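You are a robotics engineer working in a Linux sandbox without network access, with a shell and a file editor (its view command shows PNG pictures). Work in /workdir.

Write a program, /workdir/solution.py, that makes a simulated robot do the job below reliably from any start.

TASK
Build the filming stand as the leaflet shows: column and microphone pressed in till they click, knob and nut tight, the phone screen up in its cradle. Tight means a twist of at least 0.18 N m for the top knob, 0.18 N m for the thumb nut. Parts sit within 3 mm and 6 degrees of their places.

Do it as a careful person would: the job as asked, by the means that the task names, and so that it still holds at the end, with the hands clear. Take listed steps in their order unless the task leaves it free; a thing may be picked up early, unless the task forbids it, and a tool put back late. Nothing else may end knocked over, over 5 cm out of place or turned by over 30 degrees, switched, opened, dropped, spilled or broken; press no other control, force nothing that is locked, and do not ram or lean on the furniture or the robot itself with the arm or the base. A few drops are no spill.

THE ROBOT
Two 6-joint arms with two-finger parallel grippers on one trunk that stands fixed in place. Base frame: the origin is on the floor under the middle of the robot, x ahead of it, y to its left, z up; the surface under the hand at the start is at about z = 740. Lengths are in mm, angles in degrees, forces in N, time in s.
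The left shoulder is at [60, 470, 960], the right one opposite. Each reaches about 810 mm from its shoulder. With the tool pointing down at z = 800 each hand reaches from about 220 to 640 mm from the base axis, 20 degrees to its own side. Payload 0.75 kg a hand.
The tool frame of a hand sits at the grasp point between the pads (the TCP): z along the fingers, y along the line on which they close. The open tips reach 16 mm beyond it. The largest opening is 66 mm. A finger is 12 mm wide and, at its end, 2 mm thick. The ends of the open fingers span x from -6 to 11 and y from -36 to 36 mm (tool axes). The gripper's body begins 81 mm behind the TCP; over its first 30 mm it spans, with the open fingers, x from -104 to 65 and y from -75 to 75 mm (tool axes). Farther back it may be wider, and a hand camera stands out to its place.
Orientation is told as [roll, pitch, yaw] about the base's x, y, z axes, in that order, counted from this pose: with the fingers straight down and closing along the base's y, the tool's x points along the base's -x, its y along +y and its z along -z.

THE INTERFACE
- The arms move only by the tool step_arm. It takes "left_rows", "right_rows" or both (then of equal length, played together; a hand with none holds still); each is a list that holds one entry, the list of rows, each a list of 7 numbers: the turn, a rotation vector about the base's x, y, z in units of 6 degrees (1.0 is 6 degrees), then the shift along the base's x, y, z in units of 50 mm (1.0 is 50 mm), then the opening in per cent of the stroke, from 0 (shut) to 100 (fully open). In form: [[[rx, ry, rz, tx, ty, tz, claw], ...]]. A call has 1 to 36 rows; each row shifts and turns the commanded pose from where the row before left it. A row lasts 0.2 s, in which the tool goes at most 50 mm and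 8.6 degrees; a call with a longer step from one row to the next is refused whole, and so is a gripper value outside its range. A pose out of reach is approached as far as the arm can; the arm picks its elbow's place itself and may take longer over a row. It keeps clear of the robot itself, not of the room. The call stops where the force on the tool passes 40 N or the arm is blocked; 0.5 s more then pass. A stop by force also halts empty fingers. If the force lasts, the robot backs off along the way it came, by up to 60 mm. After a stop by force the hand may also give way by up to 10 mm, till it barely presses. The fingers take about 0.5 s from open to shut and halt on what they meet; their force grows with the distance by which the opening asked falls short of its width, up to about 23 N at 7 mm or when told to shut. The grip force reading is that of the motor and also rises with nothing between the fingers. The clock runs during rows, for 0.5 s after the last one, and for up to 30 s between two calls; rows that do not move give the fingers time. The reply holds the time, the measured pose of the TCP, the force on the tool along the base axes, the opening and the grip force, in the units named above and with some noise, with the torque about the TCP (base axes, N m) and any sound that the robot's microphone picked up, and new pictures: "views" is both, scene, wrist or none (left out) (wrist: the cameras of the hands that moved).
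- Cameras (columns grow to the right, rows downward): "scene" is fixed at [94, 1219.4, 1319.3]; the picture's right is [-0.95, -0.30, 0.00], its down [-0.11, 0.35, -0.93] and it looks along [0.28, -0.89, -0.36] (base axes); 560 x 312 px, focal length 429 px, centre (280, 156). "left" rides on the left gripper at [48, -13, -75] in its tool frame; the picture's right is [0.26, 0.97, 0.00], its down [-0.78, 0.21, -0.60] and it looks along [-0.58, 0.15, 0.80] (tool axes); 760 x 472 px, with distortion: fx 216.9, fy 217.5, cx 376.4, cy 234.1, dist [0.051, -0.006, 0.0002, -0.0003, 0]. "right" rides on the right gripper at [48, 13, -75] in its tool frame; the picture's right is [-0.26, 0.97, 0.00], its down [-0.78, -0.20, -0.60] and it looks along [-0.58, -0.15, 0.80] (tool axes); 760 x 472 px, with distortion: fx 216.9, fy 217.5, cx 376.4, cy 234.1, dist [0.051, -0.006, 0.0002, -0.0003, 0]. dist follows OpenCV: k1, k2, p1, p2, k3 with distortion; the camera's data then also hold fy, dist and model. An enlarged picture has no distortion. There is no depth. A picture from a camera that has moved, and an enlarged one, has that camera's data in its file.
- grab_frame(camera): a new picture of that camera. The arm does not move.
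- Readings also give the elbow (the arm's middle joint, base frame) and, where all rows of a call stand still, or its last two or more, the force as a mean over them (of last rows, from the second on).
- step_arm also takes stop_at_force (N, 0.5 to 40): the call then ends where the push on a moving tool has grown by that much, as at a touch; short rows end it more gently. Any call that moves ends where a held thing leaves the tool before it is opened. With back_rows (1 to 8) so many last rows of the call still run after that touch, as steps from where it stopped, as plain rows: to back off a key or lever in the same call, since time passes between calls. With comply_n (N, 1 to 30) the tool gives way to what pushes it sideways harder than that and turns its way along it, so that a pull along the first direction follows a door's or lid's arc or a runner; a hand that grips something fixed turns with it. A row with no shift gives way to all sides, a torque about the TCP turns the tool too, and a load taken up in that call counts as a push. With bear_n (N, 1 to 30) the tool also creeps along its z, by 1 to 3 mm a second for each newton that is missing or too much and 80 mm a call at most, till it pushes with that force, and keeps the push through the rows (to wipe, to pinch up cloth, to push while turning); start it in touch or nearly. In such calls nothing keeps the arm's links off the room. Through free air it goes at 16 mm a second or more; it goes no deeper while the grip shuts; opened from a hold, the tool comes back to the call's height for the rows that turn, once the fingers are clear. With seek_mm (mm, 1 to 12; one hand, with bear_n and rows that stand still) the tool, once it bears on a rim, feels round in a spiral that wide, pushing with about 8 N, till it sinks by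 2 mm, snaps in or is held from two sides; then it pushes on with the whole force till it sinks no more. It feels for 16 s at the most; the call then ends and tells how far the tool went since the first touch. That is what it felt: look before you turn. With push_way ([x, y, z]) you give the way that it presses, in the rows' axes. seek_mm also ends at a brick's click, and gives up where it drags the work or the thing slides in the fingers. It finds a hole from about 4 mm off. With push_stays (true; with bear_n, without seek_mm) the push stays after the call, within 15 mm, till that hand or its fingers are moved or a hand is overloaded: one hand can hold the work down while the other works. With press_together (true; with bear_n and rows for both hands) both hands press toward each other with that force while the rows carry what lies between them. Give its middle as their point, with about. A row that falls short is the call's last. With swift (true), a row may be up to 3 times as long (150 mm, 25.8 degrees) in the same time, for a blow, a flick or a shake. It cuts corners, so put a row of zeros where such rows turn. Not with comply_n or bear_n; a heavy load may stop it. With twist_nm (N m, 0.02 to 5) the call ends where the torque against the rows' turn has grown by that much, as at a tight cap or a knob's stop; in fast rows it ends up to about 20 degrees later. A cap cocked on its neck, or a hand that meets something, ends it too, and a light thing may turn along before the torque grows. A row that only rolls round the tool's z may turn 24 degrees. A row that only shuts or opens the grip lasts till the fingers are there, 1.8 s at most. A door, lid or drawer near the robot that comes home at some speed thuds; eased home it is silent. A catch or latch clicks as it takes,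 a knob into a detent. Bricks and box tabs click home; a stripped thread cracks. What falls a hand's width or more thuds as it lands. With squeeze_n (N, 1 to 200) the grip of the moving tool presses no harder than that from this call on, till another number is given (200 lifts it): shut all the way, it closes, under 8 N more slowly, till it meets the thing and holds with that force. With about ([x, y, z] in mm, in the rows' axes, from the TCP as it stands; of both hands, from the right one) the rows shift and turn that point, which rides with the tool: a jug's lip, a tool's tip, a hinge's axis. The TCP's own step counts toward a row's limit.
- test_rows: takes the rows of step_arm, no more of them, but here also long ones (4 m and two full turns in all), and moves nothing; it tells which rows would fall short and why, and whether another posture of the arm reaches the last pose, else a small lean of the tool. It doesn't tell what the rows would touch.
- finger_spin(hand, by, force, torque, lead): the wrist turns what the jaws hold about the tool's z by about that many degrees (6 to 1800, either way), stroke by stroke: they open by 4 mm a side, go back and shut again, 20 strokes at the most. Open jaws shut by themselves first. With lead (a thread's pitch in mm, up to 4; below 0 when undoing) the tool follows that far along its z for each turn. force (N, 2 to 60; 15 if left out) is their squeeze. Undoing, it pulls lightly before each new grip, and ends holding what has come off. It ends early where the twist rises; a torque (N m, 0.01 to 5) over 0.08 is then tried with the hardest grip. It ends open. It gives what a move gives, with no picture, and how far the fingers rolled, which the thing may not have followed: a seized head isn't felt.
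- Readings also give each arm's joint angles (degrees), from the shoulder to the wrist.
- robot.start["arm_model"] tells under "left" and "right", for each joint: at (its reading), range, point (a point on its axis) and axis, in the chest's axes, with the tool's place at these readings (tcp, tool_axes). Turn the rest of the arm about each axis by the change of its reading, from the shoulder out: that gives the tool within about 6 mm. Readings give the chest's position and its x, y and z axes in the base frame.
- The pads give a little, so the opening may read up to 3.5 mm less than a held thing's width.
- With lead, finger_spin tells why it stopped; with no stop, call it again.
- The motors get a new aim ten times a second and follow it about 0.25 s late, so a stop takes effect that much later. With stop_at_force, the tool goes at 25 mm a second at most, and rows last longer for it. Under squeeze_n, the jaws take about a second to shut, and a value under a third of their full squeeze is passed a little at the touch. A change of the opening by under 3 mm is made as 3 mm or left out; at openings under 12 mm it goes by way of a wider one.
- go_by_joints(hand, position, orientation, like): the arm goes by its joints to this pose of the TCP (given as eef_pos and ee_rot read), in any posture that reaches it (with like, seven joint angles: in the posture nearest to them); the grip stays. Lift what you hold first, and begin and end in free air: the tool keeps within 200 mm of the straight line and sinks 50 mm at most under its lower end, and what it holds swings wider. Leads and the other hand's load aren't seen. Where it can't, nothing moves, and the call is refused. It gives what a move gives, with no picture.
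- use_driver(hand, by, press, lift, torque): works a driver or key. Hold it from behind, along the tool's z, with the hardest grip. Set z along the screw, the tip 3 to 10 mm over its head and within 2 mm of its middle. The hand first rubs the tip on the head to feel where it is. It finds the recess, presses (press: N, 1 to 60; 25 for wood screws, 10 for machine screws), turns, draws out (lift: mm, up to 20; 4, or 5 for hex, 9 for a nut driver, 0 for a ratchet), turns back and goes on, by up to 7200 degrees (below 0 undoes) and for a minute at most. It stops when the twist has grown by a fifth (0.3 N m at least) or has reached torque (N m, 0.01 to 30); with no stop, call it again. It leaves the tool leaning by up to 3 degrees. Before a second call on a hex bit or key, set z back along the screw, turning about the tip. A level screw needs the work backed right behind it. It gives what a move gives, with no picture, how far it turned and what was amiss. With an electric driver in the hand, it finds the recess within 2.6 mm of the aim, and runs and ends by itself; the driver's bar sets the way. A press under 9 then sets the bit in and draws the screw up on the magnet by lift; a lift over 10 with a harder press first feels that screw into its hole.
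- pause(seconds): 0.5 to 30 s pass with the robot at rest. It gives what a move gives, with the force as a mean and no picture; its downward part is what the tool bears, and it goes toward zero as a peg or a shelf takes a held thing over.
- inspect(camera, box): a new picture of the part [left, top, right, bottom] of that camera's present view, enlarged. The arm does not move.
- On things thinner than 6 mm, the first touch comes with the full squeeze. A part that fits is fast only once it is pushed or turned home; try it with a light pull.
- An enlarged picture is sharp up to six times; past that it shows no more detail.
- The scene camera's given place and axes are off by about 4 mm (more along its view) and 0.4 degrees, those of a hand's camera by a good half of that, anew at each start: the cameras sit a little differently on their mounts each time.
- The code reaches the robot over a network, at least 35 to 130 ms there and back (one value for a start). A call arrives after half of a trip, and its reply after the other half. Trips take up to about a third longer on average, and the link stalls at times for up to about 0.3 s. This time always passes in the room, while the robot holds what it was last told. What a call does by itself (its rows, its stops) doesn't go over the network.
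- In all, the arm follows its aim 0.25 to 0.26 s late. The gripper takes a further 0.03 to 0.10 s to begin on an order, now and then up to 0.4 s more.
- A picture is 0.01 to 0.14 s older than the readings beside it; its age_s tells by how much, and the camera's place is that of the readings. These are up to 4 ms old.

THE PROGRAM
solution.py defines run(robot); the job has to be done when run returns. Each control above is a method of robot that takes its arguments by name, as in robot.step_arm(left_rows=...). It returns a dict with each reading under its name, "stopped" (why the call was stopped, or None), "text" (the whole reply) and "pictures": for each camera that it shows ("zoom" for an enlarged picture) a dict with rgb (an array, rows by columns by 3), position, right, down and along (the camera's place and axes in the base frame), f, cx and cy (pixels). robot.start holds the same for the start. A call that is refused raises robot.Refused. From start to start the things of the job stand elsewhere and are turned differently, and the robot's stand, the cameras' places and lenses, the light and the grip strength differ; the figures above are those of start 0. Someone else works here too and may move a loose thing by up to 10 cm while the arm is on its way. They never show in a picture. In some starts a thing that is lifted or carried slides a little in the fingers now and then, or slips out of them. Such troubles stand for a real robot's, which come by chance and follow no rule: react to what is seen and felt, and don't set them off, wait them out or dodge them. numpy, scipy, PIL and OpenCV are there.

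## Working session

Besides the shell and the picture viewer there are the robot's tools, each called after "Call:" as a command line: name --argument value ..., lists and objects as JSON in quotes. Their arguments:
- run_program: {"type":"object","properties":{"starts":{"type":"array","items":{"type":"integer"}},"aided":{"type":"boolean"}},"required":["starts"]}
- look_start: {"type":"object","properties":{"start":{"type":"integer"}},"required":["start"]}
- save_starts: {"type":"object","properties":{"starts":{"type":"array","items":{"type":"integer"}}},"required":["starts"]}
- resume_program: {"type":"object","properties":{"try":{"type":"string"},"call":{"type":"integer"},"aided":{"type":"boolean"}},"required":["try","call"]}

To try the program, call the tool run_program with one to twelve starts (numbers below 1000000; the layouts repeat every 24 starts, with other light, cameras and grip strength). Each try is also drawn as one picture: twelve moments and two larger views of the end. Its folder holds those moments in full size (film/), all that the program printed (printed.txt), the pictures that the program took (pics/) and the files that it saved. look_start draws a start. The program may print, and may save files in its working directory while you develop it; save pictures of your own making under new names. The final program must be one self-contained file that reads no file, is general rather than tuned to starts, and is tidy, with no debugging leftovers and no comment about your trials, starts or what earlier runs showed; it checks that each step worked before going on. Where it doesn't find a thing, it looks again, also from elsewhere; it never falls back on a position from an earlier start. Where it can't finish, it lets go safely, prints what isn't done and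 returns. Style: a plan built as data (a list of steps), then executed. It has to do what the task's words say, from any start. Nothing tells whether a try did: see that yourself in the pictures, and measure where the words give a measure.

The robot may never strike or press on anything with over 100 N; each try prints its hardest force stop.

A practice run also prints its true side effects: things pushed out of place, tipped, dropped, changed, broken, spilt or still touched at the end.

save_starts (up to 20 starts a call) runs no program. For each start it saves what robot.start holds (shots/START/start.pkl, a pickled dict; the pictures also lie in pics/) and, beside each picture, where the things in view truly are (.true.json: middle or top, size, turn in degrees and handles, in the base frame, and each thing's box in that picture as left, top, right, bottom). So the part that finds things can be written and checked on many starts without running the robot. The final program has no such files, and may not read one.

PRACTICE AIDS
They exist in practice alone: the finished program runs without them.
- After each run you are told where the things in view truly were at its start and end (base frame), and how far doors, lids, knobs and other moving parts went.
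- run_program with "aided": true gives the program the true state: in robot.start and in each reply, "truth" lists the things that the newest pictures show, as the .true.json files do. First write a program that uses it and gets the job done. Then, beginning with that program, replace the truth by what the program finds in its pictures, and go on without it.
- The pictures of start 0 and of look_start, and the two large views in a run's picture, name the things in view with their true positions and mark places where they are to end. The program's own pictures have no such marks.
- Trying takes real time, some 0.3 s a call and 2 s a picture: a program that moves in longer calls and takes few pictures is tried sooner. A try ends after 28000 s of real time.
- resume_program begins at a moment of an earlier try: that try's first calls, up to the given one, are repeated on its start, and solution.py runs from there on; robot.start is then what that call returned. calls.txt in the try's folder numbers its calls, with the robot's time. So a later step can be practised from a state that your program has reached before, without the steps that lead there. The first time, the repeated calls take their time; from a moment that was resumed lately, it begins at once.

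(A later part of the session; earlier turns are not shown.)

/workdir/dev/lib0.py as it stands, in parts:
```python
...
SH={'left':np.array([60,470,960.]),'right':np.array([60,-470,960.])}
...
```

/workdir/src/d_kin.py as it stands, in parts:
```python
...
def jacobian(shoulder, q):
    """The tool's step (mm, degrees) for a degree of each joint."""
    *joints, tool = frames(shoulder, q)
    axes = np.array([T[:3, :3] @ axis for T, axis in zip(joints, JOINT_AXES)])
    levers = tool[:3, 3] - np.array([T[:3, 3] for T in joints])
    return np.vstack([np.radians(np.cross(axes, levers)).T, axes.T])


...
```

View /workdir/start0/pics/000_scene.png

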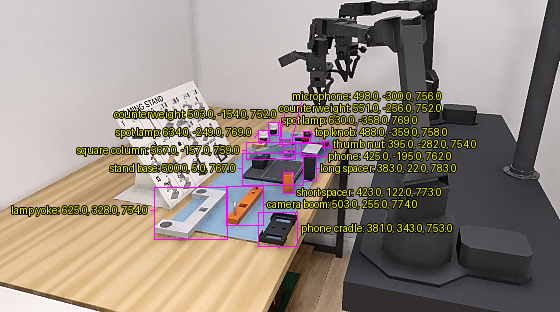

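View /workdir/dev/leaf_a.png

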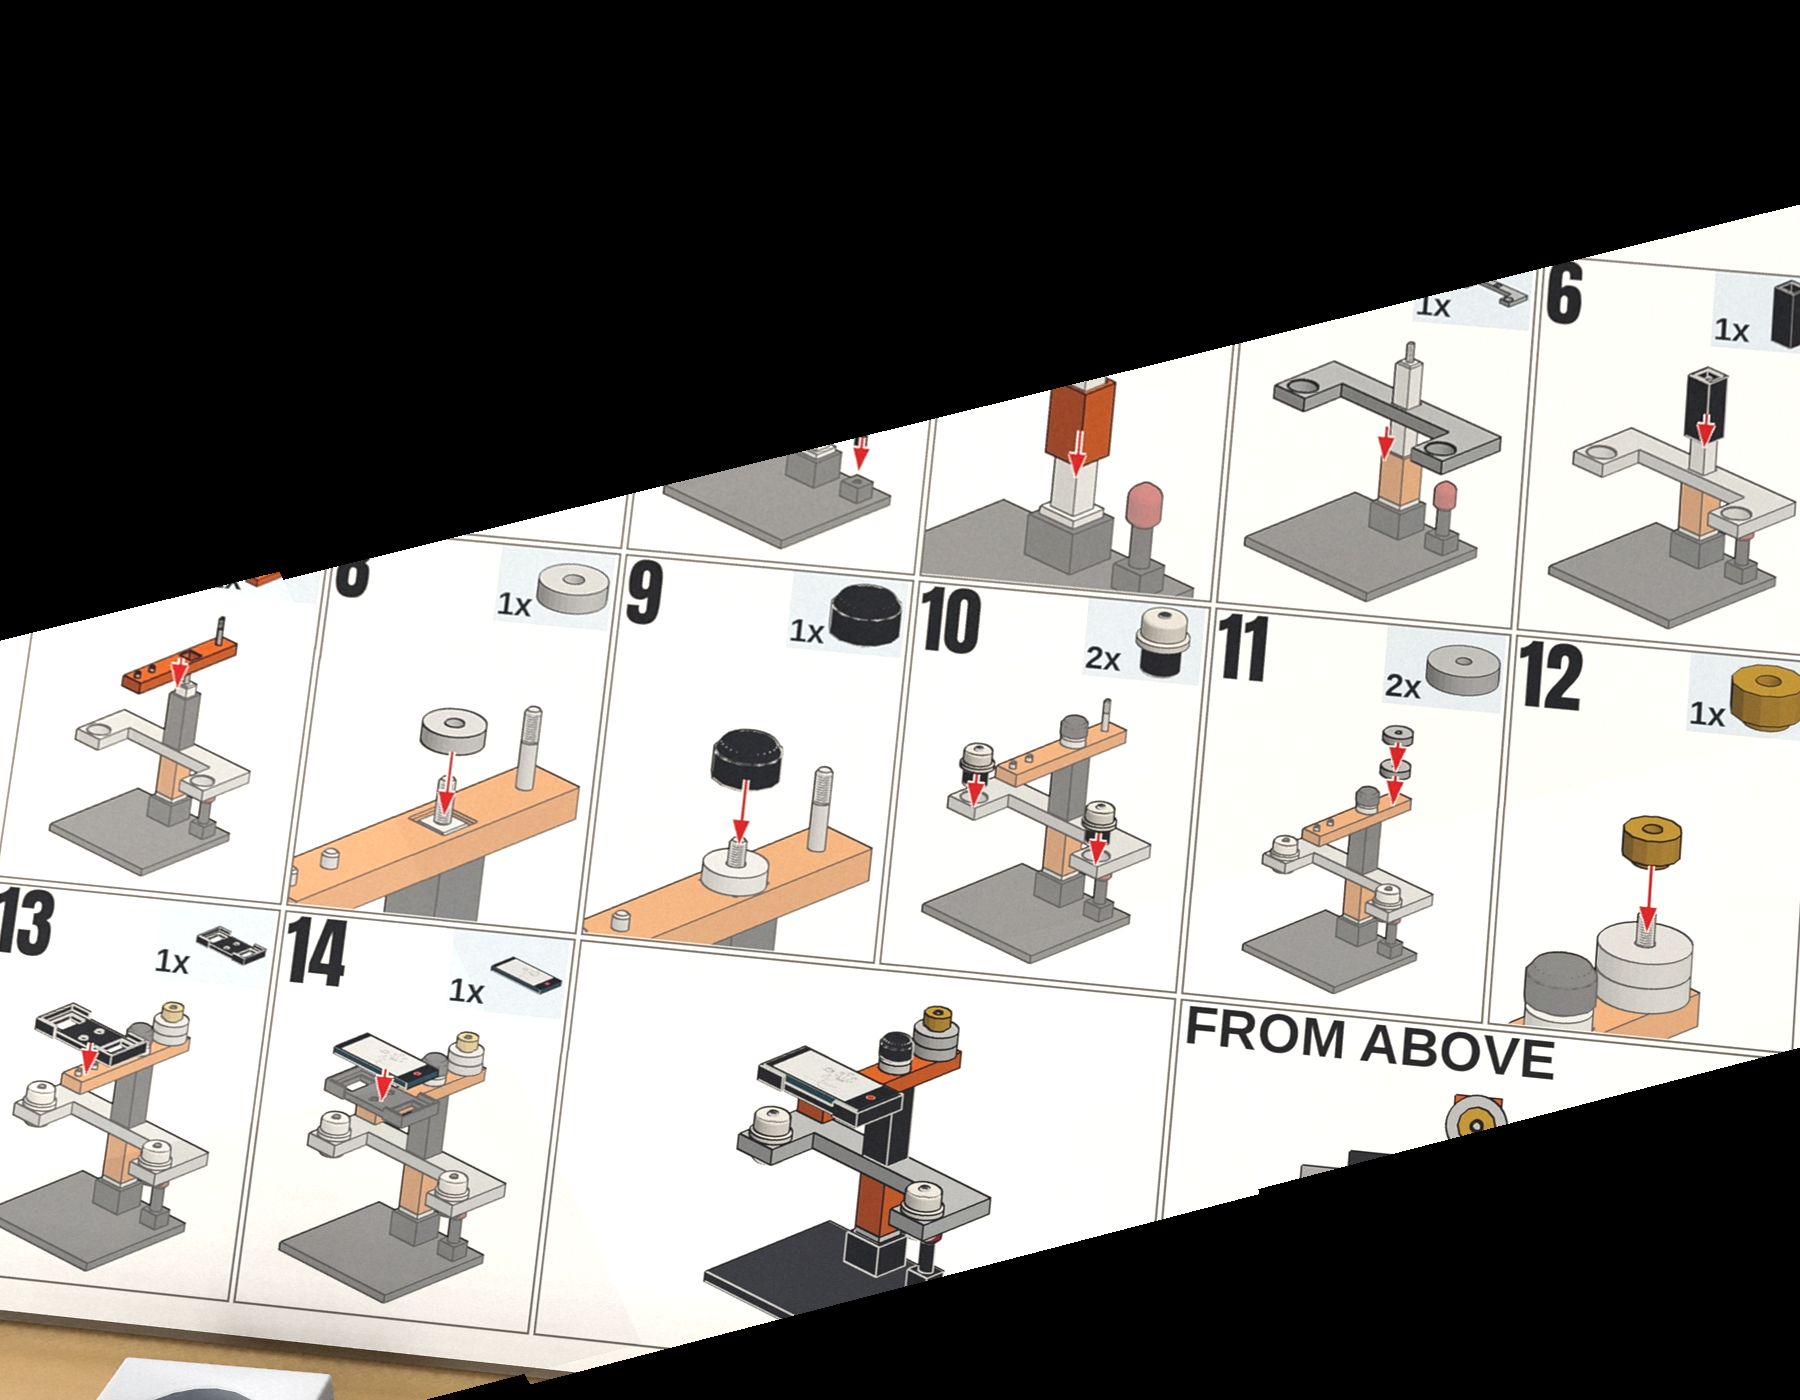

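```bash
cd /workdir && cat dev/ba2.py dev/err2.py dev/ortho.py dev/tab.py; cat shots/7/pics/000_right.true.json | head -c 1500; ls runs/008_start0 runs/008_start0/pics | head -40
```

```text
exec(open('dev/common.py').read())
from scipy.spatial import cKDTree
Shape.count=lambda s,l:max(2,int(l/s.spacing+0.371))
L=pickle.load(open('runs/008_start0/log.pkl','rb'))
import os
if os.path.exists('dev/ba2.pkl'): CT,BT,P=pickle.load(open('dev/ba2.pkl','rb'))
else:
    CT,BT=pickle.load(open('dev/ba1.pkl','rb')); P={k:dict(v) for k,v in P0.items()}
    BT.append(('holder',pose((625,-162,746)))); P['mat'].update(y0=-392,y1=392,x1=147,x0=-152)
    P['yoke'].update(b0=-22,yi=74); P['cradle'].update(wy0=31,wy1=53,wx=20)
BT0=pickle.load(open('dev/ba1.pkl','rb'))[1]
radii=eval(sys.argv[1]); GRID=int(sys.argv[2])
if len(sys.argv)>3: exec(sys.argv[3])
B=[Body(n,make(n,P[n]),T) for n,T in BT]
cams=[]
for i in range(0,len(L),2):
    h=L[i]['cam']; rd=L[i]['read']; T0=campose(L[i]); cam=Body(h,None,CT[i//2]); cam.T0=T0
    cam.views=[View(L[i],cam),View(L[i+1],cam)]
    cam.fin=Body('f',finger_shape(66),inv(T0)@pose(rd[h+'_eef_pos'],rpy2R(rd[h+'_ee_rot'])),cam); cams.append(cam)
keys=[(n,k) for n in P for k in P[n]]; nb,nc=len(B),len(cams); N=6*(nb+nc)+len(keys)
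KNOWN={('base','w'),('base','sh'),('column','end'),('column','cw'),('mic','end'),('short','w'),('short','h'),('long','w'),('long','h'),('yoke','yo'),('yoke','t'),('boom','w'),('boom','sh'),('washer','h'),('weight','h'),('nut','h'),('lamp','dz'),('cradle','h'),('phone','t'),('phone','l'),('phone','w'),('yoke','b1')}
for radius in radii:
    tr=[]
    for c in cams:
        for t in traces_of(c.views,B,B+[c.fin],radius): tr.append(t)
    pert={n:[make(n,{**P[n],k:P[n][k]+1e-3}) for k in P[n]] for n in P}
    for t in tr:
        eye=apply(inv(t.body.world),t.view.camera.place); o=t.body.shape.outline(eye)[0]; idx=cKDTree(o).query(t.points)[1]
        D=[]
        for s in pert[t.body.name]:
            o2=s.outline(eye)[0]; D.append((o2[idx]-o[idx])/1e-3 if len(o2)==len(o) else 0*o[idx])
        t.D=np.array(D)
    for width in (.5,.4,.3,.2,.15,.1):
        H=np.zeros((N,N)); g=np.zeros(N)
        for i,b in enumerate(B):
            sg=np.array([.5,.5,.01,.01,.01,1.]); m=BT0[i][1] if i<len(BT0) else b.T
            if b.name in('column','mic'): sg=np.array([2,2,2,3,3,3.]); m=b.T
            if b.name in('yoke','boom'): sg[:2]=3
            
            if b.name=='mat': sg[:]=.001; m=pose((515,5,746))
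            if b.name=='holder': sg[:2]=10
            if b.name=='phone': sg[2]=.3
            H[range(6*i,6*i+6),range(6*i,6*i+6)]+=1/sg**2; g[6*i:6*i+6]+=gap(b.T,m)/sg**2
        for i,c in enumerate(cams): j=6*(nb+i); H[range(j,j+6),range(j,j+6)]+=1/25
        for i,(n,k) in enumerate(keys):
            j=6*(nb+nc)+i
            if n=='mat' and k[0] in 'gp': H[j,j]+=1e8; g[j]+=(P0[n][k]-P[n][k])*1e8
            elif (n,k) in KNOWN: H[j,j]+=1/.3**2; g[j]+=(P0[n][k]-P[n][k])/.3**2
            else: H[j,j]+=1/1.**2
        for t in tr:
            J,miss,w=t.equations(width,[t.body,t.view.camera])
            Jp=np.einsum('nj,knj->nk',J[:,:3],t.D@t.body.T[:3,:3].T)
            bi,ci=B.index(t.body),nb+cams.index(t.view.camera); p0=6*(nb+nc)+keys.index((t.body.name,list(P[t.body.name])[0]))
            ix=np.r_[6*bi:6*bi+6,6*ci:6*ci+6,p0:p0+len(t.D)]; J=np.hstack([J,Jp])
            H[np.ix_(ix,ix)]+=J.T@(J*w[:,None]); g[ix]+=J.T@(miss*w)
        x=np.linalg.solve(H,g)
        for i,b in enumerate(B+cams): b.T=nudged(b.T,x[6*i:6*i+6])
        dp=x[6*(nb+nc):]
        for (n,k),d in zip(keys,dp): P[n][k]+=d
        for t in tr:
            p0=keys.index((t.body.name,list(P[t.body.name])[0])); t.points=t.points+np.einsum('k,knj->nj',dp[p0:p0+len(t.D)],t.D)
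    for b in B: b.shape=make(b.name,P[b.name])
    print(radius,np.mean(np.concatenate([t.matched() for t in tr])))
for n in P: print(n,' '.join('%s=%.2f'%kv for kv in P[n].items()))
pickle.dump(([c.T for c in cams],[(b.name,b.T) for b in B],P),open('dev/ba2.pkl','wb'))
def show(idx,cols=3,scale=.75): tile([overlay(cams[i//2].views[i%2],B,B+[cams[i//2].fin]) for i in idx],cols,scale=scale)
show([3,19,33,37,57,59])
exec(open('dev/common.py').read())
from scipy.optimize import least_squares
def loads(sh,q):
    F=frames(sh,q); tool=F[-1]
    masses=[(0.8,apply(F[1],UPPER_ARM*.6)),(0.75,apply(F[2],X*170)),(0.8,apply(tool,[-15,0,-125]))]
    t=np.zeros(6)
    for j in range(6):
        ax=F[j][:3,:3]@JOINT_AXES[j]
        for k,(m,c) in enumerate(masses):
            if j<=(1,2,5)[k]: t[j]+=np.cross(c-F[j][:3,3],-Z*9.81*m)@ax/1000
    return t
def study(data,sh,M0):
    Q=[joints_for(sh,t,like) for t,c,like in data]; G=[loads(sh,q) for q in Q]
    def model(x,q,g,use):
        o=x[:6].copy()
        if 'c' in use: o+=x[12:18]*g
        if 'b' in use: o+=x[18:24]*np.tanh(g/np.array([1,.3,.3,.05,.05,.02]))
        if 's' in use: o+=x[24:30]*np.sin(np.radians(q))+x[30:36]*np.cos(np.radians(q))
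        if 'g' in use: o+=x[24:30]*np.radians(q)
        T=tool_pose(sh,q+o)@(nudged(M0,x[6:12]) if 'm' in use else M0)
        if 'w' in use: T=pose(x[36:39],turn(x[39:42]))@T
        return T
    for use in('','m','mw','mc','mb','mcb','ms','mg','mcbw','mcbs','mcbsw'):
        W=np.array([1/.3]*3+[1/.1]*3)
        f=lambda x:np.concatenate([gap(model(x,q,g,use),d[1])*W for q,g,d in zip(Q,G,data)]+[x/np.r_[[4]*6,[3]*3,[.5]*3,[1]*24,[5]*3,[1]*3]])
        x=least_squares(f,np.zeros(42),loss='soft_l1').x; r=np.array([gap(model(x,q,g,use),d[1]) for q,g,d in zip(Q,G,data)])
        print(use,'rms',r.std(0),' '.join(k+str(x[s]) for k,s in(('o',slice(0,6)),('m',slice(6,12)),('c',slice(12,18)),('b',slice(18,24)),('s',slice(24,36)),('g',slice(24,30)),('w',slice(36,42))) if k in use+'o'))
if __name__=='__main__':
  L=pickle.load(open('runs/008_start0/log.pkl','rb')); CT,BT,P=pickle.load(open('dev/ba2.pkl','rb'))
  for h in('right','left'):
    sh=np.array([60,470 if h=='left' else -470,960.]); idx=[i for i in range(0,60,2) if L[i]['cam']==h]
    tools=[pose(L[i]['read'][h+'_eef_pos'],rpy2R(L[i]['read'][h+'_ee_rot'])) for i in idx]
    M=[inv(t)@campose(L[i]) for t,i in zip(tools,idx)]; M0=nudged(M[0],np.median([gap(M[0],m) for m in M],0))
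    study([(t,CT[i//2],None) for t,i in zip(tools,idx) if norm(t[:3,3]-HAND*t[:3,2]-sh)<595],sh,M0)
import sys; sys.path.insert(0,'src')
from a_geom import *
import pickle
from PIL import Image
from scipy.optimize import least_squares
L=pickle.load(open('runs/008_start0/log.pkl','rb'))
z=L[45]; full=L[44]
# corners of the plate top, clicked in the sheet (rotated, 0.75 scale; cell origin (0,708))
pts=np.array([[91,897],[277,772],[446,895]],float)-[0,708]
uv=np.array([759,472])-pts/0.75
P=np.array([[585,90,756],[585,-80,756],[415,-80,756.]])
R0=np.array([z['right'],z['down'],z['along']]); c0=z['position']
def res(x):
    q=(P-c0-x[:3])@(R0@turn(x[3:]).T).T
    return np.concatenate([(q[:,:2]/q[:,2:]*z['f']+[z['cx'],z['cy']]-uv).ravel(),x[:3]/5,x[3:]/3])
x=least_squares(res,np.zeros(6)).x; print(x,res(x))
R=R0@turn(x[3:]).T; c=c0+x[:3]
def ortho(p,x0,x1,y0,y1,h,S):
    xs,ys=np.meshgrid(np.arange(x1,x0,-1/S),np.arange(y1,y0,-1/S),indexing='ij')
    q=(np.stack([xs,ys,0*xs+h],-1)-c)@R.T; a=q[...,:2]/np.maximum(q[...,2:],1)
    if 'dist' in p: r2=(a**2).sum(-1,keepdims=True); a=a*(1+p['dist'][0]*r2+p['dist'][1]*r2**2)
    im=cv2.remap(p['rgb'],(a[...,0]*p['f']+p['cx']).astype('f'),(a[...,1]*p.get('fy',p['f'])+p['cy']).astype('f'),cv2.INTER_CUBIC)
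    for v in range(int(np.ceil(x0/50)*50),x1,50): cv2.putText(im,'-%d'%v,(0,int((x1-v)*S)+4),0,.4,(255,255,0))
    for v in range(int(np.ceil(y0/50)*50),y1,50): cv2.putText(im,'|%d'%v,(int((y1-v)*S)-2,10),0,.4,(255,255,0))
    return im
a=ortho(full,300,720,-450,450,746,1.5); b=ortho(z,390,610,-120,130,756,3)
W=Image.new('RGB',(1350,630+660)); W.paste(Image.fromarray(a),(0,0)); W.paste(Image.fromarray(b),(0,630)); W.save('dev/sheet.png')
import json,glob,pickle,collections
import numpy as np
T=collections.defaultdict(list)
for s in range(14):
    seen={}
    for c in ('scene','left','right'):
        for t in json.load(open(f'shots/{s}/pics/000_{c}.true.json'))['things']:
            seen[(t['name'],tuple(t['centre']))]=t
    b=[t for t in seen.values() if t['name']=='stand base'][0]
    for (n,c),t in seen.items():
        T[n].append((s,c,t['yaw'],t['tilt'],t['size'],t['foot_top_z'],np.array(c)-b['centre'],[k for k in t if k not in('name','centre','size','yaw','tilt','foot_top_z','box')]))
for n,l in T.items():
    print(n,l[0][4],l[0][5],l[0][7])
    print('   '+'; '.join(f"{s}:({c[0]:.0f},{c[1]:.0f},{c[2]:.0f}) y{y:.0f}"+(f" t{t}" if t else '') for s,c,y,t,sz,f,d,k in l))
    print('   sizes',set(tuple(x[4]) for x in l))
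{"time_s": 0.0, "things": [{"name": "short spacer", "centre": [629.0, -83.0, 773.0], "size": [30.0, 30.0, 55.0], "yaw": 8.0, "tilt": 0, "foot_top_z": [746.0, 801.0]}, {"name": "long spacer", "centre": [429.0, 189.0, 783.0], "size": [30.0, 30.0, 75.0], "yaw": -86.0, "tilt": 0, "foot_top_z": [746.0, 821.0]}, {"name": "lamp yoke", "centre": [643.0, 171.0, 754.0], "size": [234.0, 92.0, 16.0], "yaw": -84.0, "tilt": 0, "foot_top_z": [746.0, 762.0], "box": [613, 107, 778, 170]}, {"name": "spot lamp", "centre": [637.0, -392.0, 769.0], "size": [40.0, 40.0, 46.0], "yaw": -16.0, "tilt": 0, "foot_top_z": [746.0, 792.0], "box": [376, 226, 395, 250]}, {"name": "spot lamp", "centre": [580.0, -476.0, 769.0], "size": [40.0, 40.0, 46.0], "yaw": 151.0, "tilt": 0, "foot_top_z": [746.0, 792.0], "box": [327, 213, 348, 238]}, {"name": "camera boom", "centre": [520.0, 229.0, 774.0], "size": [32.0, 190.0, 56.0], "yaw": 11.0, "tilt": 0, "foot_top_z": [746.0, 801.0], "box": [695, 57, 779, 113]}, {"name": "thick washer", "centre": [452.0, -388.0, 750.0], "size": [30.0, 29.0, 9.0], "yaw": 23.0, "tilt": 0, "foot_top_z": [746.0, 755.0], "box": [352, 135, 370, 156]}, {"name": "counterweight", "centre": [499.0, -256.0, 752.0], "size": [42.0, 40.0, 12.0], "yaw": 133.0, "tilt": 0, "foot_top_z": [746.0, 758.0], "box": [429, 137, 456, 165]}, {"name": "counterweight", "centre": [491.0, -322.0, 752.0], "size": [42.0, 40.0, 12.0], "yaw": 167.0, "tilt": 0, "foot_top_z": [746.0, 758.0], "box": [392, 144, 417, 171]}, runs/008_start0:
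calls.txt
film
film.png
log.pkl
pics
printed.txt
solution.py

runs/008_start0/pics:
000_left.json
000_left.png
000_right.json
000_right.png
000_scene.json
000_scene.png
002_right.json
002_right.png
003_zoom.json
003_zoom.png
006_right.json
006_right.png
007_zoom.json
007_zoom.png
009_right.json
009_right.png
010_zoom.json
010_zoom.png
013_right.json
013_right.png
014_zoom.json
014_zoom.png
016_right.json
016_right.png
017_zoom.json
017_zoom.png
020_right.json
020_right.png
021_zoom.json
021_zoom.png
```

```bash
cd /workdir && python3 dev/tab.py | cut -c1-700; python3 -c "import matplotlib; print(matplotlib.__version__)"; python3 -c "import numba" ; python3 -c "import mujoco"; python3 --version; python3 -c "import scipy,cv2,numpy; print(scipy.__version__,cv2.__version__,numpy.__version__)"
```

```text
short spacer [30.0, 30.0, 55.0] [746.0, 801.0] []
   0:(423,122,773) y-163; 1:(319,32,773) y-40; 2:(573,138,773) y82; 3:(313,120,773) y174; 4:(334,139,773) y156; 5:(374,70,773) y76; 6:(459,386,773) y-119; 7:(629,-83,773) y8; 8:(373,193,773) y100; 9:(394,295,773) y92; 10:(594,90,773) y100; 11:(576,-79,773) y37; 12:(527,15,773) y-155; 13:(465,205,773) y-90
   sizes {(30.0, 30.0, 55.0)}
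long spacer [30.0, 30.0, 75.0] [746.0, 821.0] []
   0:(383,22,783) y-8; 1:(591,-98,783) y100; 2:(338,178,783) y176; 3:(534,-27,783) y-154; 4:(443,343,783) y-41; 5:(366,-52,783) y-90; 6:(570,7,783) y-100; 7:(429,189,783) y-86; 8:(660,120,783) y179; 9:(543,-47,783) y-83; 10:(570,42,783) y7; 11:(606,-13,783) y2; 12:(524,194,783) y-49; 13:(425,-55,783) y-7
   sizes {(30.0, 30.0, 75.0)}
lamp yoke [234.0, 92.0, 16.0] [746.0, 762.0] []
   0:(625,328,754) y90; 1:(548,117,754) y-90; 2:(579,327,754) y77; 3:(498,217,754) y-90; 4:(585,303,754) y57; 5:(579,403,754) y89; 6:(548,267,754) y-90; 7:(643,171,754) y-84; 8:(598,267,754) y-90; 9:(556,329,754) y14; 10:(605,297,754) y-3; 11:(548,167,754) y-90; 12:(571,345,754) y-177 t3; 13:(668,258,754) y90
   sizes {(234.0, 92.0, 16.0)}
spot lamp [40.0, 40.0, 46.0] [746.0, 792.0] []
   0:(634,-249,769) y-109; 0:(630,-358,769) y-91; 1:(608,-306,769) y72; 1:(532,-475,769) y-120; 2:(546,-203,769) y20; 2:(583,-295,769) y26; 3:(533,-435,769) y173; 3:(305,-352,769) y61; 4:(584,-289,769) y24; 4:(534,-433,769) y117; 5:(601,-178,769) y124; 5:(533,-265,769) y-66; 6:(552,-388,769) y44; 6:(584,-309,769) y116; 7:(637,-392,769) y-16; 7:(580,-476,769) y151; 8:(584,-224,769) y71; 8:(594,-291,769) y43; 9:(557,-316,769) y83; 9:(545,-390,769) y-153; 10:(469,-232,769) y-4; 10:(397,-299,769) y60; 11:(607,-359,769) y-146; 11:(570,-479,769) y162; 12:(464,-219,769) y-27; 12:(553,-379,769) y-165; 13:(701,-217,769) y152; 13:(654,-368,769) y119
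   sizes {(40.0, 40.0, 46.0)}
camera boom [32.0, 190.0, 56.0] [746.0, 801.0] []
   0:(503,255,774) y0; 1:(453,105,774) y0; 2:(453,305,774) y0; 3:(402,278,774) y-4; 4:(453,205,774) y0; 5:(503,305,774) y0; 6:(449,205,774) y-4; 7:(520,229,774) y11; 8:(503,255,774) y0; 9:(555,134,774) y173; 10:(453,255,774) y0; 11:(453,155,774) y0; 12:(403,255,774) y0; 13:(553,255,774) y0
   sizes {(32.0, 190.0, 56.0)}
thick washer [30.0, 29.0, 9.0] [746.0, 755.0] []
   0:(544,-369,750) y93; 1:(588,-446,750) y-93; 2:(316,-223,750) y23; 3:(428,-299,750) y9; 4:(514,-342,750) y-3; 5:(637,-327,750) y88; 6:(322,-178,750) y54; 7:(452,-388,750) y23; 8:(622,-380,750) y-97; 9:(497,-305,750) y141; 10:(511,-305,750) y-167; 11:(417,-327,750) y94; 12:(425,-295,750) y-90; 13:(575,-295,750) y-90
   sizes {(30.0, 29.0, 9.0)}
counterweight [42.0, 40.0, 12.0] [746.0, 758.0] []
   0:(503,-154,752) y10; 0:(551,-256,752) y-65; 1:(315,-517,752) y70; 1:(450,-446,752) y-103; 2:(447,-99,752) y-114; 2:(441,-172,752) y11; 3:(548,-267,752) y-99; 3:(272,-437,752) y-43; 4:(518,-203,752) y8; 4:(512,-290,752) y-93; 5:(525,-100,752) y-90; 5:(525,-175,752) y-90; 6:(441,-163,752) y173; 6:(447,-270,752) y151; 7:(499,-256,752) y133; 7:(491,-322,752) y167; 8:(503,-169,752) y5; 8:(517,-243,752) y1; 9:(425,-150,752) y-90; 9:(413,-223,752) y165; 10:(419,-369,752) y68; 10:(318,-308,752) y-24; 11:(472,-389,752) y90; 11:(475,-263,752) y54; 12:(425,-150,752) y-90; 12:(274,-323,752) y109; 13:(579,-163,752) y-127; 13:(575,-225,752) y-90
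   sizes {(42.0, 40.0, 12.0)}
phone cradle [125.0, 63.0, 15.0] [746.0, 761.0] []
   0:(381,343,753) y91; 1:(357,193,753) y48; 2:(352,344,753) y87; 3:(315,270,753) y-90; 4:(331,285,753) y104; 5:(371,224,753) y93; 6:(338,247,753) y-68; 7:(385,287,753) y-79; 8:(415,320,753) y-90; 9:(315,320,753) y-90; 10:(360,209,753) y66; 11:(334,203,753) y118; 12:(333,391,753) y-92; 13:(443,411,753) y117 t5
   sizes {(125.0, 63.0, 15.0)}
phone [118.0, 56.0, 9.0] [758.0, 767.0] []
   0:(425,-195,762) y-90; 1:(375,-345,762) y-90; 2:(375,-145,762) y-90; 3:(325,-245,762) y-90; 4:(375,-245,762) y-90; 5:(425,-145,762) y-90; 6:(375,-195,762) y-90; 7:(425,-295,762) y-90; 8:(425,-195,762) y-90; 9:(325,-195,762) y-90; 10:(375,-195,762) y-90; 11:(375,-295,762) y-90; 12:(325,-195,762) y-90; 13:(475,-195,762) y-90
   sizes {(118.0, 56.0, 9.0)}
square column [30.0, 30.0, 218.0] [740.0, 777.0] []
   0:(567,-157,759) y-122 t92; 1:(470,-312,761) y-121 t90; 2:(439,-234,759) y-143 t92; 3:(482,-239,759) y106 t92; 4:(598,-371,758) y-36 t88; 5:(665,-161,757) y17 t94; 6:(493,-210,759) y107 t92; 7:(615,-260,859) y-90; 8:(475,-307,759) y98 t92; 9:(560,-179,758) y5 t94; 10:(523,-169,759) y-104 t92; 11:(404,-458,756) y-95 t90; 12:(518,-313,759) y-90 t92; 13:(440,-370,756) y-54 t90
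   sizes {(30.0, 30.0, 218.0)}
top knob [32.0, 31.0, 24.0] [746.0, 770.0] []
   0:(488,-359,758) y-180; 1:(505,-372,758) y85; 2:(475,-307,758) y-90; 3:(451,-425,758) y-31; 4:(452,-377,758) y-141; 5:(384,-257,758) y94; 6:(460,-340,758) y-67; 7:(562,-369,758) y-4; 8:(552,-366,758) y5; 9:(463,-358,758) y165; 10:(569,-305,758) y41; 11:(451,-482,758) y-105; 12:(456,-370,758) y-172; 13:(630,-280,758) y-82
   sizes {(32.0, 31.0, 24.0)}
thumb nut [26.0, 25.0, 16.0] [746.0, 762.0] []
   0:(395,-282,754) y101; 1:(402,-502,754) y153; 2:(414,-294,754) y76; 3:(374,-391,754) y-71; 4:(448,-208,754) y-92; 5:(374,-334,754) y-124; 6:(520,-154,754) y80; 7:(370,-465,754) y11; 8:(359,-145,752) y-159 t44; 9:(356,-327,754) y-10; 10:(613,-241,754) y-3; 11:(336,-424,754) y-77; 12:(364,-382,754) y76; 13:(439,-293,754) y67
   sizes {(26.0, 25.0, 16.0)}
microphone [23.0, 23.0, 74.0] [740.0, 772.0] []
   0:(498,-300,756) y-12 t83; 1:(311,-480,753) y57 t93; 2:(500,-116,759) y-19 t94; 3:(564,-340,753) y95 t94; 4:(281,-398,750) y18 t83; 5:(476,-296,756) y-76 t83; 6:(384,-321,756) y-18 t83; 7:(385,-413,756) y145 t83; 8:(349,-325,752) y-51 t92; 9:(426,-280,756) y-24 t83; 10:(538,-377,756) y110 t83; 11:(333,-380,756) y153 t83; 12:(639,-268,750) y-77 t83; 13:(517,-293,756) y11 t83
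   sizes {(23.0, 23.0, 74.0)}
stand base [170.0, 170.0, 42.0] [746.0, 788.0] []
   0:(500,5,767) y-90; 1:(450,-145,767) y-90; 2:(450,55,767) y-90; 3:(400,-45,767) y-90; 4:(450,-45,767) y-90; 5:(500,55,767) y-90; 6:(450,5,767) y-90; 7:(500,-95,767) y-90; 8:(500,5,767) y-90; 9:(400,5,767) y-90; 10:(450,5,767) y-90; 11:(450,-95,767) y-90; 12:(400,5,767) y-90; 13:(550,5,767) y-90
   sizes {(170.0, 170.0, 42.0)}
Python 3.13.15
1.16.1 4.12.0 2.3.5Traceback (most recent call last):
  File "<string>", line 1, in <module>
    import matplotlib; print(matplotlib.__version__)
    ^^^^^^^^^^^^^^^^^
ModuleNotFoundError: No module named 'matplotlib'
Traceback (most recent call last):
  File "<string>", line 1, in <module>
    import numba
ModuleNotFoundError: No module named 'numba'
```

```bash
cd /workdir && python3 -c "
import pickle
s=pickle.load(open('shots/0/start.pkl','rb'))
for k,v in s.items():
    if k!='pictures': print(k,str(v)[:900])
for k,p in s['pictures'].items(): print(k,{a:b for a,b in p.items() if a!='rgb'})
"; cat runs/009_start0/calls.txt | head -12
```

```text
stopped None
text time_s: 0.0
left_eef_pos: [334.1, 113.0, 1017.1]
left_ee_rot: [0.8, 0.5, -0.2]
left_contact_force: [-0.1, 0.1, -0.2]
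left_moment: [0.01, 0.0, 0.0]
left_width: 65.9
left_grasp_force: 0.0
left_joint angles: [52.5, 18.9, 0.0, 72.5, -0.1, 89.5, 52.3]
left_elbow: [153.0, 348.0, 1225.0]
right_eef_pos: [313.0, -163.9, 1043.4]
right_ee_rot: [-0.7, 0.5, 0.2]
right_contact_force: [-0.3, -0.2, 0.3]
right_moment: [-0.02, 0.01, 0.01]
right_width: 65.9
right_grasp_force: 0.1
right_joint angles: [50.5, 7.9, 0.0, 83.2, 0.0, 89.8, 50.2]
right_elbow: [124.1, -393.1, 1249.1]
chest position: [-0.0, 0.0, 960.0]
chest axes: [[1.0, 0.0, 0.0], [0.0, 1.0, 0.0], [0.0, 0.0, 1.0]]
time_s 0.0
left_eef_pos [334.1, 113.0, 1017.1]
left_ee_rot [0.8, 0.5, -0.2]
left_contact_force [-0.1, 0.1, -0.2]
left_moment [0.01, 0.0, 0.0]
left_width 65.9
left_grasp_force 0.0
left_joint angles [52.5, 18.9, 0.0, 72.5, -0.1, 89.5, 52.3]
left_elbow [153.0, 348.0, 1225.0]
right_eef_pos [313.0, -163.9, 1043.4]
right_ee_rot [-0.7, 0.5, 0.2]
right_contact_force [-0.3, -0.2, 0.3]
right_moment [-0.02, 0.01, 0.01]
right_width 65.9
right_grasp_force 0.1
right_joint angles [50.5, 7.9, 0.0, 83.2, 0.0, 89.8, 50.2]
right_elbow [124.1, -393.1, 1249.1]
chest position [-0.0, 0.0, 960.0]
chest axes [[1.0, 0.0, 0.0], [0.0, 1.0, 0.0], [0.0, 0.0, 1.0]]
arm_model {'left': {'at': [52.52, 18.9, 0.0, 72.54, -0.1, 89.52, 52.29], 'range': [[-175.0, 175.0], [-104.0, 70.0], [0.0, 0.0], [2.0, 178.0], [-175.0, 175.0], [-105.0, 126.0], [-175.0, 175.0]], 'point': [[60.0, 470.0, -48.0], [60.0, 470.0, 0.0], [60.0, 470.0, 0.0], [153.4, 348.2, 264.5], [275.1, 189.5, 259.5], [335.9, 110.2, 257.0], [335.0, 111.7, 152.3]], 'axis': [[0.0, 0.0, -1.0], [0.7936, 0.6085, 0.0], [0.0, 0.0, 0.0], [0.7936, 0.6085, 0.0], [-0.6083, 0.7933, 0.0251], [0.7936, 0.6084, 0.0018], [0.0088, -0.0144, 0.9999]], 'slides': [False, False, False, False, False, False, False], 'tcp': [334.2, 113.0,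 57.3], 'tool_axes': [[-1.0, 0.0033, 0.0081], [0.0034, 0.9999, 0.0143], [-0.008, 0.0144, -0.9999]]}, 'right': {'at': [50.46, 7.93, 0.0, 83.18, -0.01, 89.81, 50.18], 'range': [[-175.0, 175.0], [-104.0, 70.0], [0.0, 0.0], [2.0, 178.0], [-175.0, 175.0], [-105.0, 126.0], [-175.0, 175.0]], 'point': [[6
scene {'position': array([  94. , 1219.4, 1319.3]), 'right': array([-0.9545, -0.2984,  0.    ]), 'down': array([-0.1085,  0.3471, -0.9315]), 'along': array([ 0.2779, -0.8891, -0.3637]), 'f': 428.6, 'cx': 280.0, 'cy': 156.0, 'age_s': 0.04}
right {'position': array([ 265.5, -150.4, 1118.8]), 'right': array([ 0.2536,  0.9672, -0.0155]), 'down': array([ 0.7821, -0.1955,  0.5917]), 'along': array([ 0.5693, -0.1622, -0.806 ]), 'f': 216.9, 'cx': 376.4, 'cy': 234.1, 'fy': 217.5, 'dist': array([ 0.051 , -0.006 ,  0.0002, -0.0003,  0.    ]), 'model': 'radial', 'age_s': 0.056}
left {'position': array([ 287.3,   99.6, 1092.3]), 'right': array([-0.2513,  0.9678,  0.0151]), 'down': array([0.782 , 0.1938, 0.5925]), 'along': array([ 0.5705,  0.1607, -0.8054]), 'f': 216.9, 'cx': 376.4, 'cy': 234.1, 'fy': 217.5, 'dist': array([ 0.051 , -0.006 ,  0.0002, -0.0003,  0.    ]), 'model': 'radial', 'age_s': 0.024}
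1 2.1 s go_by_joints
2 3.3 s step_arm
3 5.9 s pause
4 7.1 s step_arm
5 9.7 s pause
6 11.9 s step_arm
7 14.4 s pause
8 15.2 s step_arm
9 17.8 s pause
10 18.6 s step_arm
11 19.4 s step_arm
12 20.2 s step_arm
```

```bash
cd /workdir && cat > dev/kp.py <<'EOF'
exec(open('dev/common.py').read())
rec=pickle.load(open('runs/009_start0/rec.pkl','rb'))
for h in('right','left'):
  R=[r for r in rec if r[0]==h]
  for grp in (R[:21],R[21:]):
    if not grp: continue
    L=[];T=[]
    for _,tag,qc,q,w,f,t in grp:
        J=jacobian(SH[h],q); J[:3]*=180/np.pi/1000
        tau=J.T@w; L.append(qc-q); T.append(tau)
        if grp is not None and h=='right' and len(grp)==21 and R[0][6]==grp[0][6]: print('%6s'%tag,qc-q,tau,w)
    L,T=np.array(L),np.array(T)
    for j in range(6):
        a,b=np.polyfit(L[:,j],T[:,j],1); print(h,j,'Kp Nm/deg %.3f (%.1f /rad) off %.2f corr %.2f'%(a,a*57.3,b,np.corrcoef(L[:,j],T[:,j])[0,1]))
EOF
python3 dev/kp.py
```

```text
   goj [-0.12 -0.42 -0.75 -0.13 -0.83  0.12] [-0.55  0.27  1.28 -0.07  0.79 -0.03] [-2.9  -3.8  -0.4  -0.12  0.08 -0.01]
    +3 [ 0.05 -2.2   0.23  0.23 -0.16 -0.08] [-0.06  0.66 -0.85 -0.05 -0.64 -0.03] [ 4.    3.9  -1.    0.04 -0.07  0.02]
  wait [ 0.07 -2.12  0.08  0.04 -0.26  0.01] [ 0.23  0.72 -0.88  0.02 -0.67 -0.01] [ 3.91  4.42 -1.08  0.06 -0.03  0.04]
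     0 [-0.05 -0.12 -1.29 -0.43 -0.37  0.07] [ 0.38  0.97 -0.61  0.06 -0.43  0.02] [ 3.91  4.42 -1.08 -0.06  0.1  -0.01]
  wait [-0.01 -0.2  -1.15 -0.72 -0.31  0.43] [-0.01 -0.07  1.05  0.05  0.67  0.02] [-3.47 -3.24  0.11 -0.06  0.12  0.01]
    -3 [-0.19 -0.5  -0.8   0.17 -0.5  -0.54] [-0.23 -0.12  0.95  0.07  0.59  0.07] [-3.47 -3.24  0.11  0.    0.09 -0.04]
  wait [-0.19 -0.54 -0.7   0.21 -0.45 -0.53] [-0.24 -0.15  0.94  0.04  0.59  0.04] [-3.52 -3.31  0.14 -0.02  0.07 -0.03]
     0 [-0.31 -2.12  0.07  0.44 -0.08 -0.15] [-0.07 -0.25  0.87 -0.05  0.49 -0.03] [-3.52 -3.31  0.14  0.   -0.11 -0.04]
  wait [-0.17 -1.93 -0.29  0.41 -0.   -0.35] [ 0.06  0.68 -0.79  0.   -0.6   0.01] [ 4.    3.81 -1.08  0.08 -0.07  0.  ]
   +.3 [ 0.13 -2.03 -0.03 -0.53 -0.1   0.63] [ 0.07  0.7  -0.77 -0.03 -0.6  -0.02] [ 4.    3.81 -1.08  0.05 -0.08  0.02]
   +.6 [ 0.09 -2.06 -0.04  0.34 -0.19 -0.12] [ 0.05  0.65 -0.83  0.03 -0.65  0.04] [ 4.    3.81 -1.08  0.13 -0.07  0.01]
   +.7 [ 0.2  -2.04 -0.41  0.32  0.17 -0.11] [ 0.03  0.9  -0.58 -0.07 -0.39 -0.05] [ 4.    3.81 -1.08 -0.13  0.04 -0.01]
    .4 [-0.14 -1.75 -0.64  0.59 -0.02 -0.83] [ 0.05  0.9  -0.58  0.01 -0.39  0.  ] [ 4.    3.81 -1.08 -0.07  0.1   0.01]
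    .1 [-0.24 -1.4  -0.93  0.45 -0.31 -0.85] [ 0.05  0.71 -0.77  0.06 -0.59  0.06] [ 4.    3.81 -1.08  0.1  -0.01  0.  ]
   -.2 [-0.23 -1.14 -1.03  0.9  -0.29 -0.92] [ 0.02  0.93 -0.55  0.05 -0.37  0.05] [ 4.    3.81 -1.08 -0.06  0.12 -0.05]
   -.5 [-0.08 -0.82 -1.15 -0.09 -0.24 -0.13] [ 0.08  0.94 -0.55 -0.02 -0.37 -0.01] [ 4.    3.81 -1.08 -0.1   0.07 -0.02]
   -.8 [-0.19 -0.53 -1.18  0.28 -0.32 -0.53] [ 0.1   0.9  -0.58  0.02 -0.42  0.02] [ 4.    3.81 -1.08 -0.03  0.06 -0.01]
  -1.1 [-0.24 -0.25 -1.27  0.21 -0.09 -0.34] [ 0.14  0.88 -0.6  -0.02 -0.44 -0.02] [ 4.    3.81 -1.08 -0.03  0.01  0.01]
  -1.4 [-0.12 -0.28 -0.95  0.15 -0.37 -0.57] [ 0.14  0.93 -0.55  0.05 -0.4   0.05] [ 4.    3.81 -1.08 -0.01  0.08 -0.02]
  -1.7 [-0.24 -0.2  -1.17  0.68 -0.12 -1.19] [ 0.17  0.84 -0.63  0.04 -0.48  0.03] [ 4.    3.81 -1.08  0.04  0.01  0.  ]
    -2 [-0.2  -0.38 -1.    0.45 -0.32 -0.45] [ 0.14  0.97 -0.49 -0.02 -0.33 -0.01] [ 4.    3.81 -1.08 -0.11  0.06 -0.05]
right 0 Kp Nm/deg 0.152 (8.7 /rad) off 0.04 corr 0.11
right 1 Kp Nm/deg -0.010 (-0.6 /rad) off 0.61 corr -0.02
right 2 Kp Nm/deg -0.158 (-9.1 /rad) off -0.37 corr -0.11
right 3 Kp Nm/deg 0.004 (0.2 /rad) off 0.01 corr 0.03
right 4 Kp Nm/deg -1.328 (-76.1 /rad) off -0.55 corr -0.56
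right 5 Kp Nm/deg -0.040 (-2.3 /rad) off -0.00 corr -0.54
right 0 Kp Nm/deg -0.279 (-16.0 /rad) off -0.04 corr -0.29
right 1 Kp Nm/deg 0.104 (6.0 /rad) off 0.29 corr 0.33
right 2 Kp Nm/deg 0.667 (38.2 /rad) off -0.11 corr 0.25
right 3 Kp Nm/deg -0.144 (-8.2 /rad) off -0.01 corr -0.76
right 4 Kp Nm/deg -0.289 (-16.6 /rad) off -0.33 corr -0.21
right 5 Kp Nm/deg 0.007 (0.4 /rad) off 0.00 corr 0.05
left 0 Kp Nm/deg -0.226 (-12.9 /rad) off -0.05 corr -0.27
left 1 Kp Nm/deg 0.027 (1.6 /rad) off 0.53 corr 0.06
left 2 Kp Nm/deg -0.214 (-12.2 /rad) off -0.52 corr -0.13
left 3 Kp Nm/deg 0.003 (0.2 /rad) off 0.01 corr 0.02
left 4 Kp Nm/deg -0.049 (-2.8 /rad) off -0.29 corr -0.03
left 5 Kp Nm/deg -0.035 (-2.0 /rad) off 0.02 corr -0.34
left 0 Kp Nm/deg -2.464 (-141.2 /rad) off 0.14 corr nan
left 1 Kp Nm/deg 0.048 (2.7 /rad) off -0.02 corr nan
left 2 Kp Nm/deg -0.449 (-25.7 /rad) off 0.52 corr nan
left 3 Kp Nm/deg 0.030 (1.7 /rad) off -0.01 corr nan
left 4 Kp Nm/deg -11.484 (-658.0 /rad) off 0.32 corr nan
left 5 Kp Nm/deg -0.044 (-2.5 /rad) off -0.02 corr nan/workdir/dev/kp.py:14: RankWarning: Polyfit may be poorly conditioned
  a,b=np.polyfit(L[:,j],T[:,j],1); print(h,j,'Kp Nm/deg %.3f (%.1f /rad) off %.2f corr %.2f'%(a,a*57.3,b,np.corrcoef(L[:,j],T[:,j])[0,1]))
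numpy/lib/_function_base_impl.py:3057: RuntimeWarning: Degrees of freedom <= 0 for slice
  c = cov(x, y, rowvar, dtype=dtype)
numpy/lib/_function_base_impl.py:2914: RuntimeWarning: divide by zero encountered in divide
  c *= np.true_divide(1, fact)
numpy/lib/_function_base_impl.py:2914: RuntimeWarning: invalid value encountered in multiply
  c *= np.true_divide(1, fact)
/workdir/dev/kp.py:14: RankWarning: Polyfit may be poorly conditioned
  a,b=np.polyfit(L[:,j],T[:,j],1); print(h,j,'Kp Nm/deg %.3f (%.1f /rad) off %.2f corr %.2f'%(a,a*57.3,b,np.corrcoef(L[:,j],T[:,j])[0,1]))
/workdir/dev/kp.py:14: RankWarning: Polyfit may be poorly conditioned
  a,b=np.polyfit(L[:,j],T[:,j],1); print(h,j,'Kp Nm/deg %.3f (%.1f /rad) off %.2f corr %.2f'%(a,a*57.3,b,np.corrcoef(L[:,j],T[:,j])[0,1]))
/workdir/dev/kp.py:14: RankWarning: Polyfit may be poorly conditioned
  a,b=np.polyfit(L[:,j],T[:,j],1); print(h,j,'Kp Nm/deg %.3f (%.1f /rad) off %.2f corr %.2f'%(a,a*57.3,b,np.corrcoef(L[:,j],T[:,j])[0,1]))
/workdir/dev/kp.py:14: RankWarning: Polyfit may be poorly conditioned
  a,b=np.polyfit(L[:,j],T[:,j],1); print(h,j,'Kp Nm/deg %.3f (%.1f /rad) off %.2f corr %.2f'%(a,a*57.3,b,np.corrcoef(L[:,j],T[:,j])[0,1]))
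/workdir/dev/kp.py:14: RankWarning: Polyfit may be poorly conditioned
  a,b=np.polyfit(L[:,j],T[:,j],1); print(h,j,'Kp Nm/deg %.3f (%.1f /rad) off %.2f corr %.2f'%(a,a*57.3,b,np.corrcoef(L[:,j],T[:,j])[0,1]))
```

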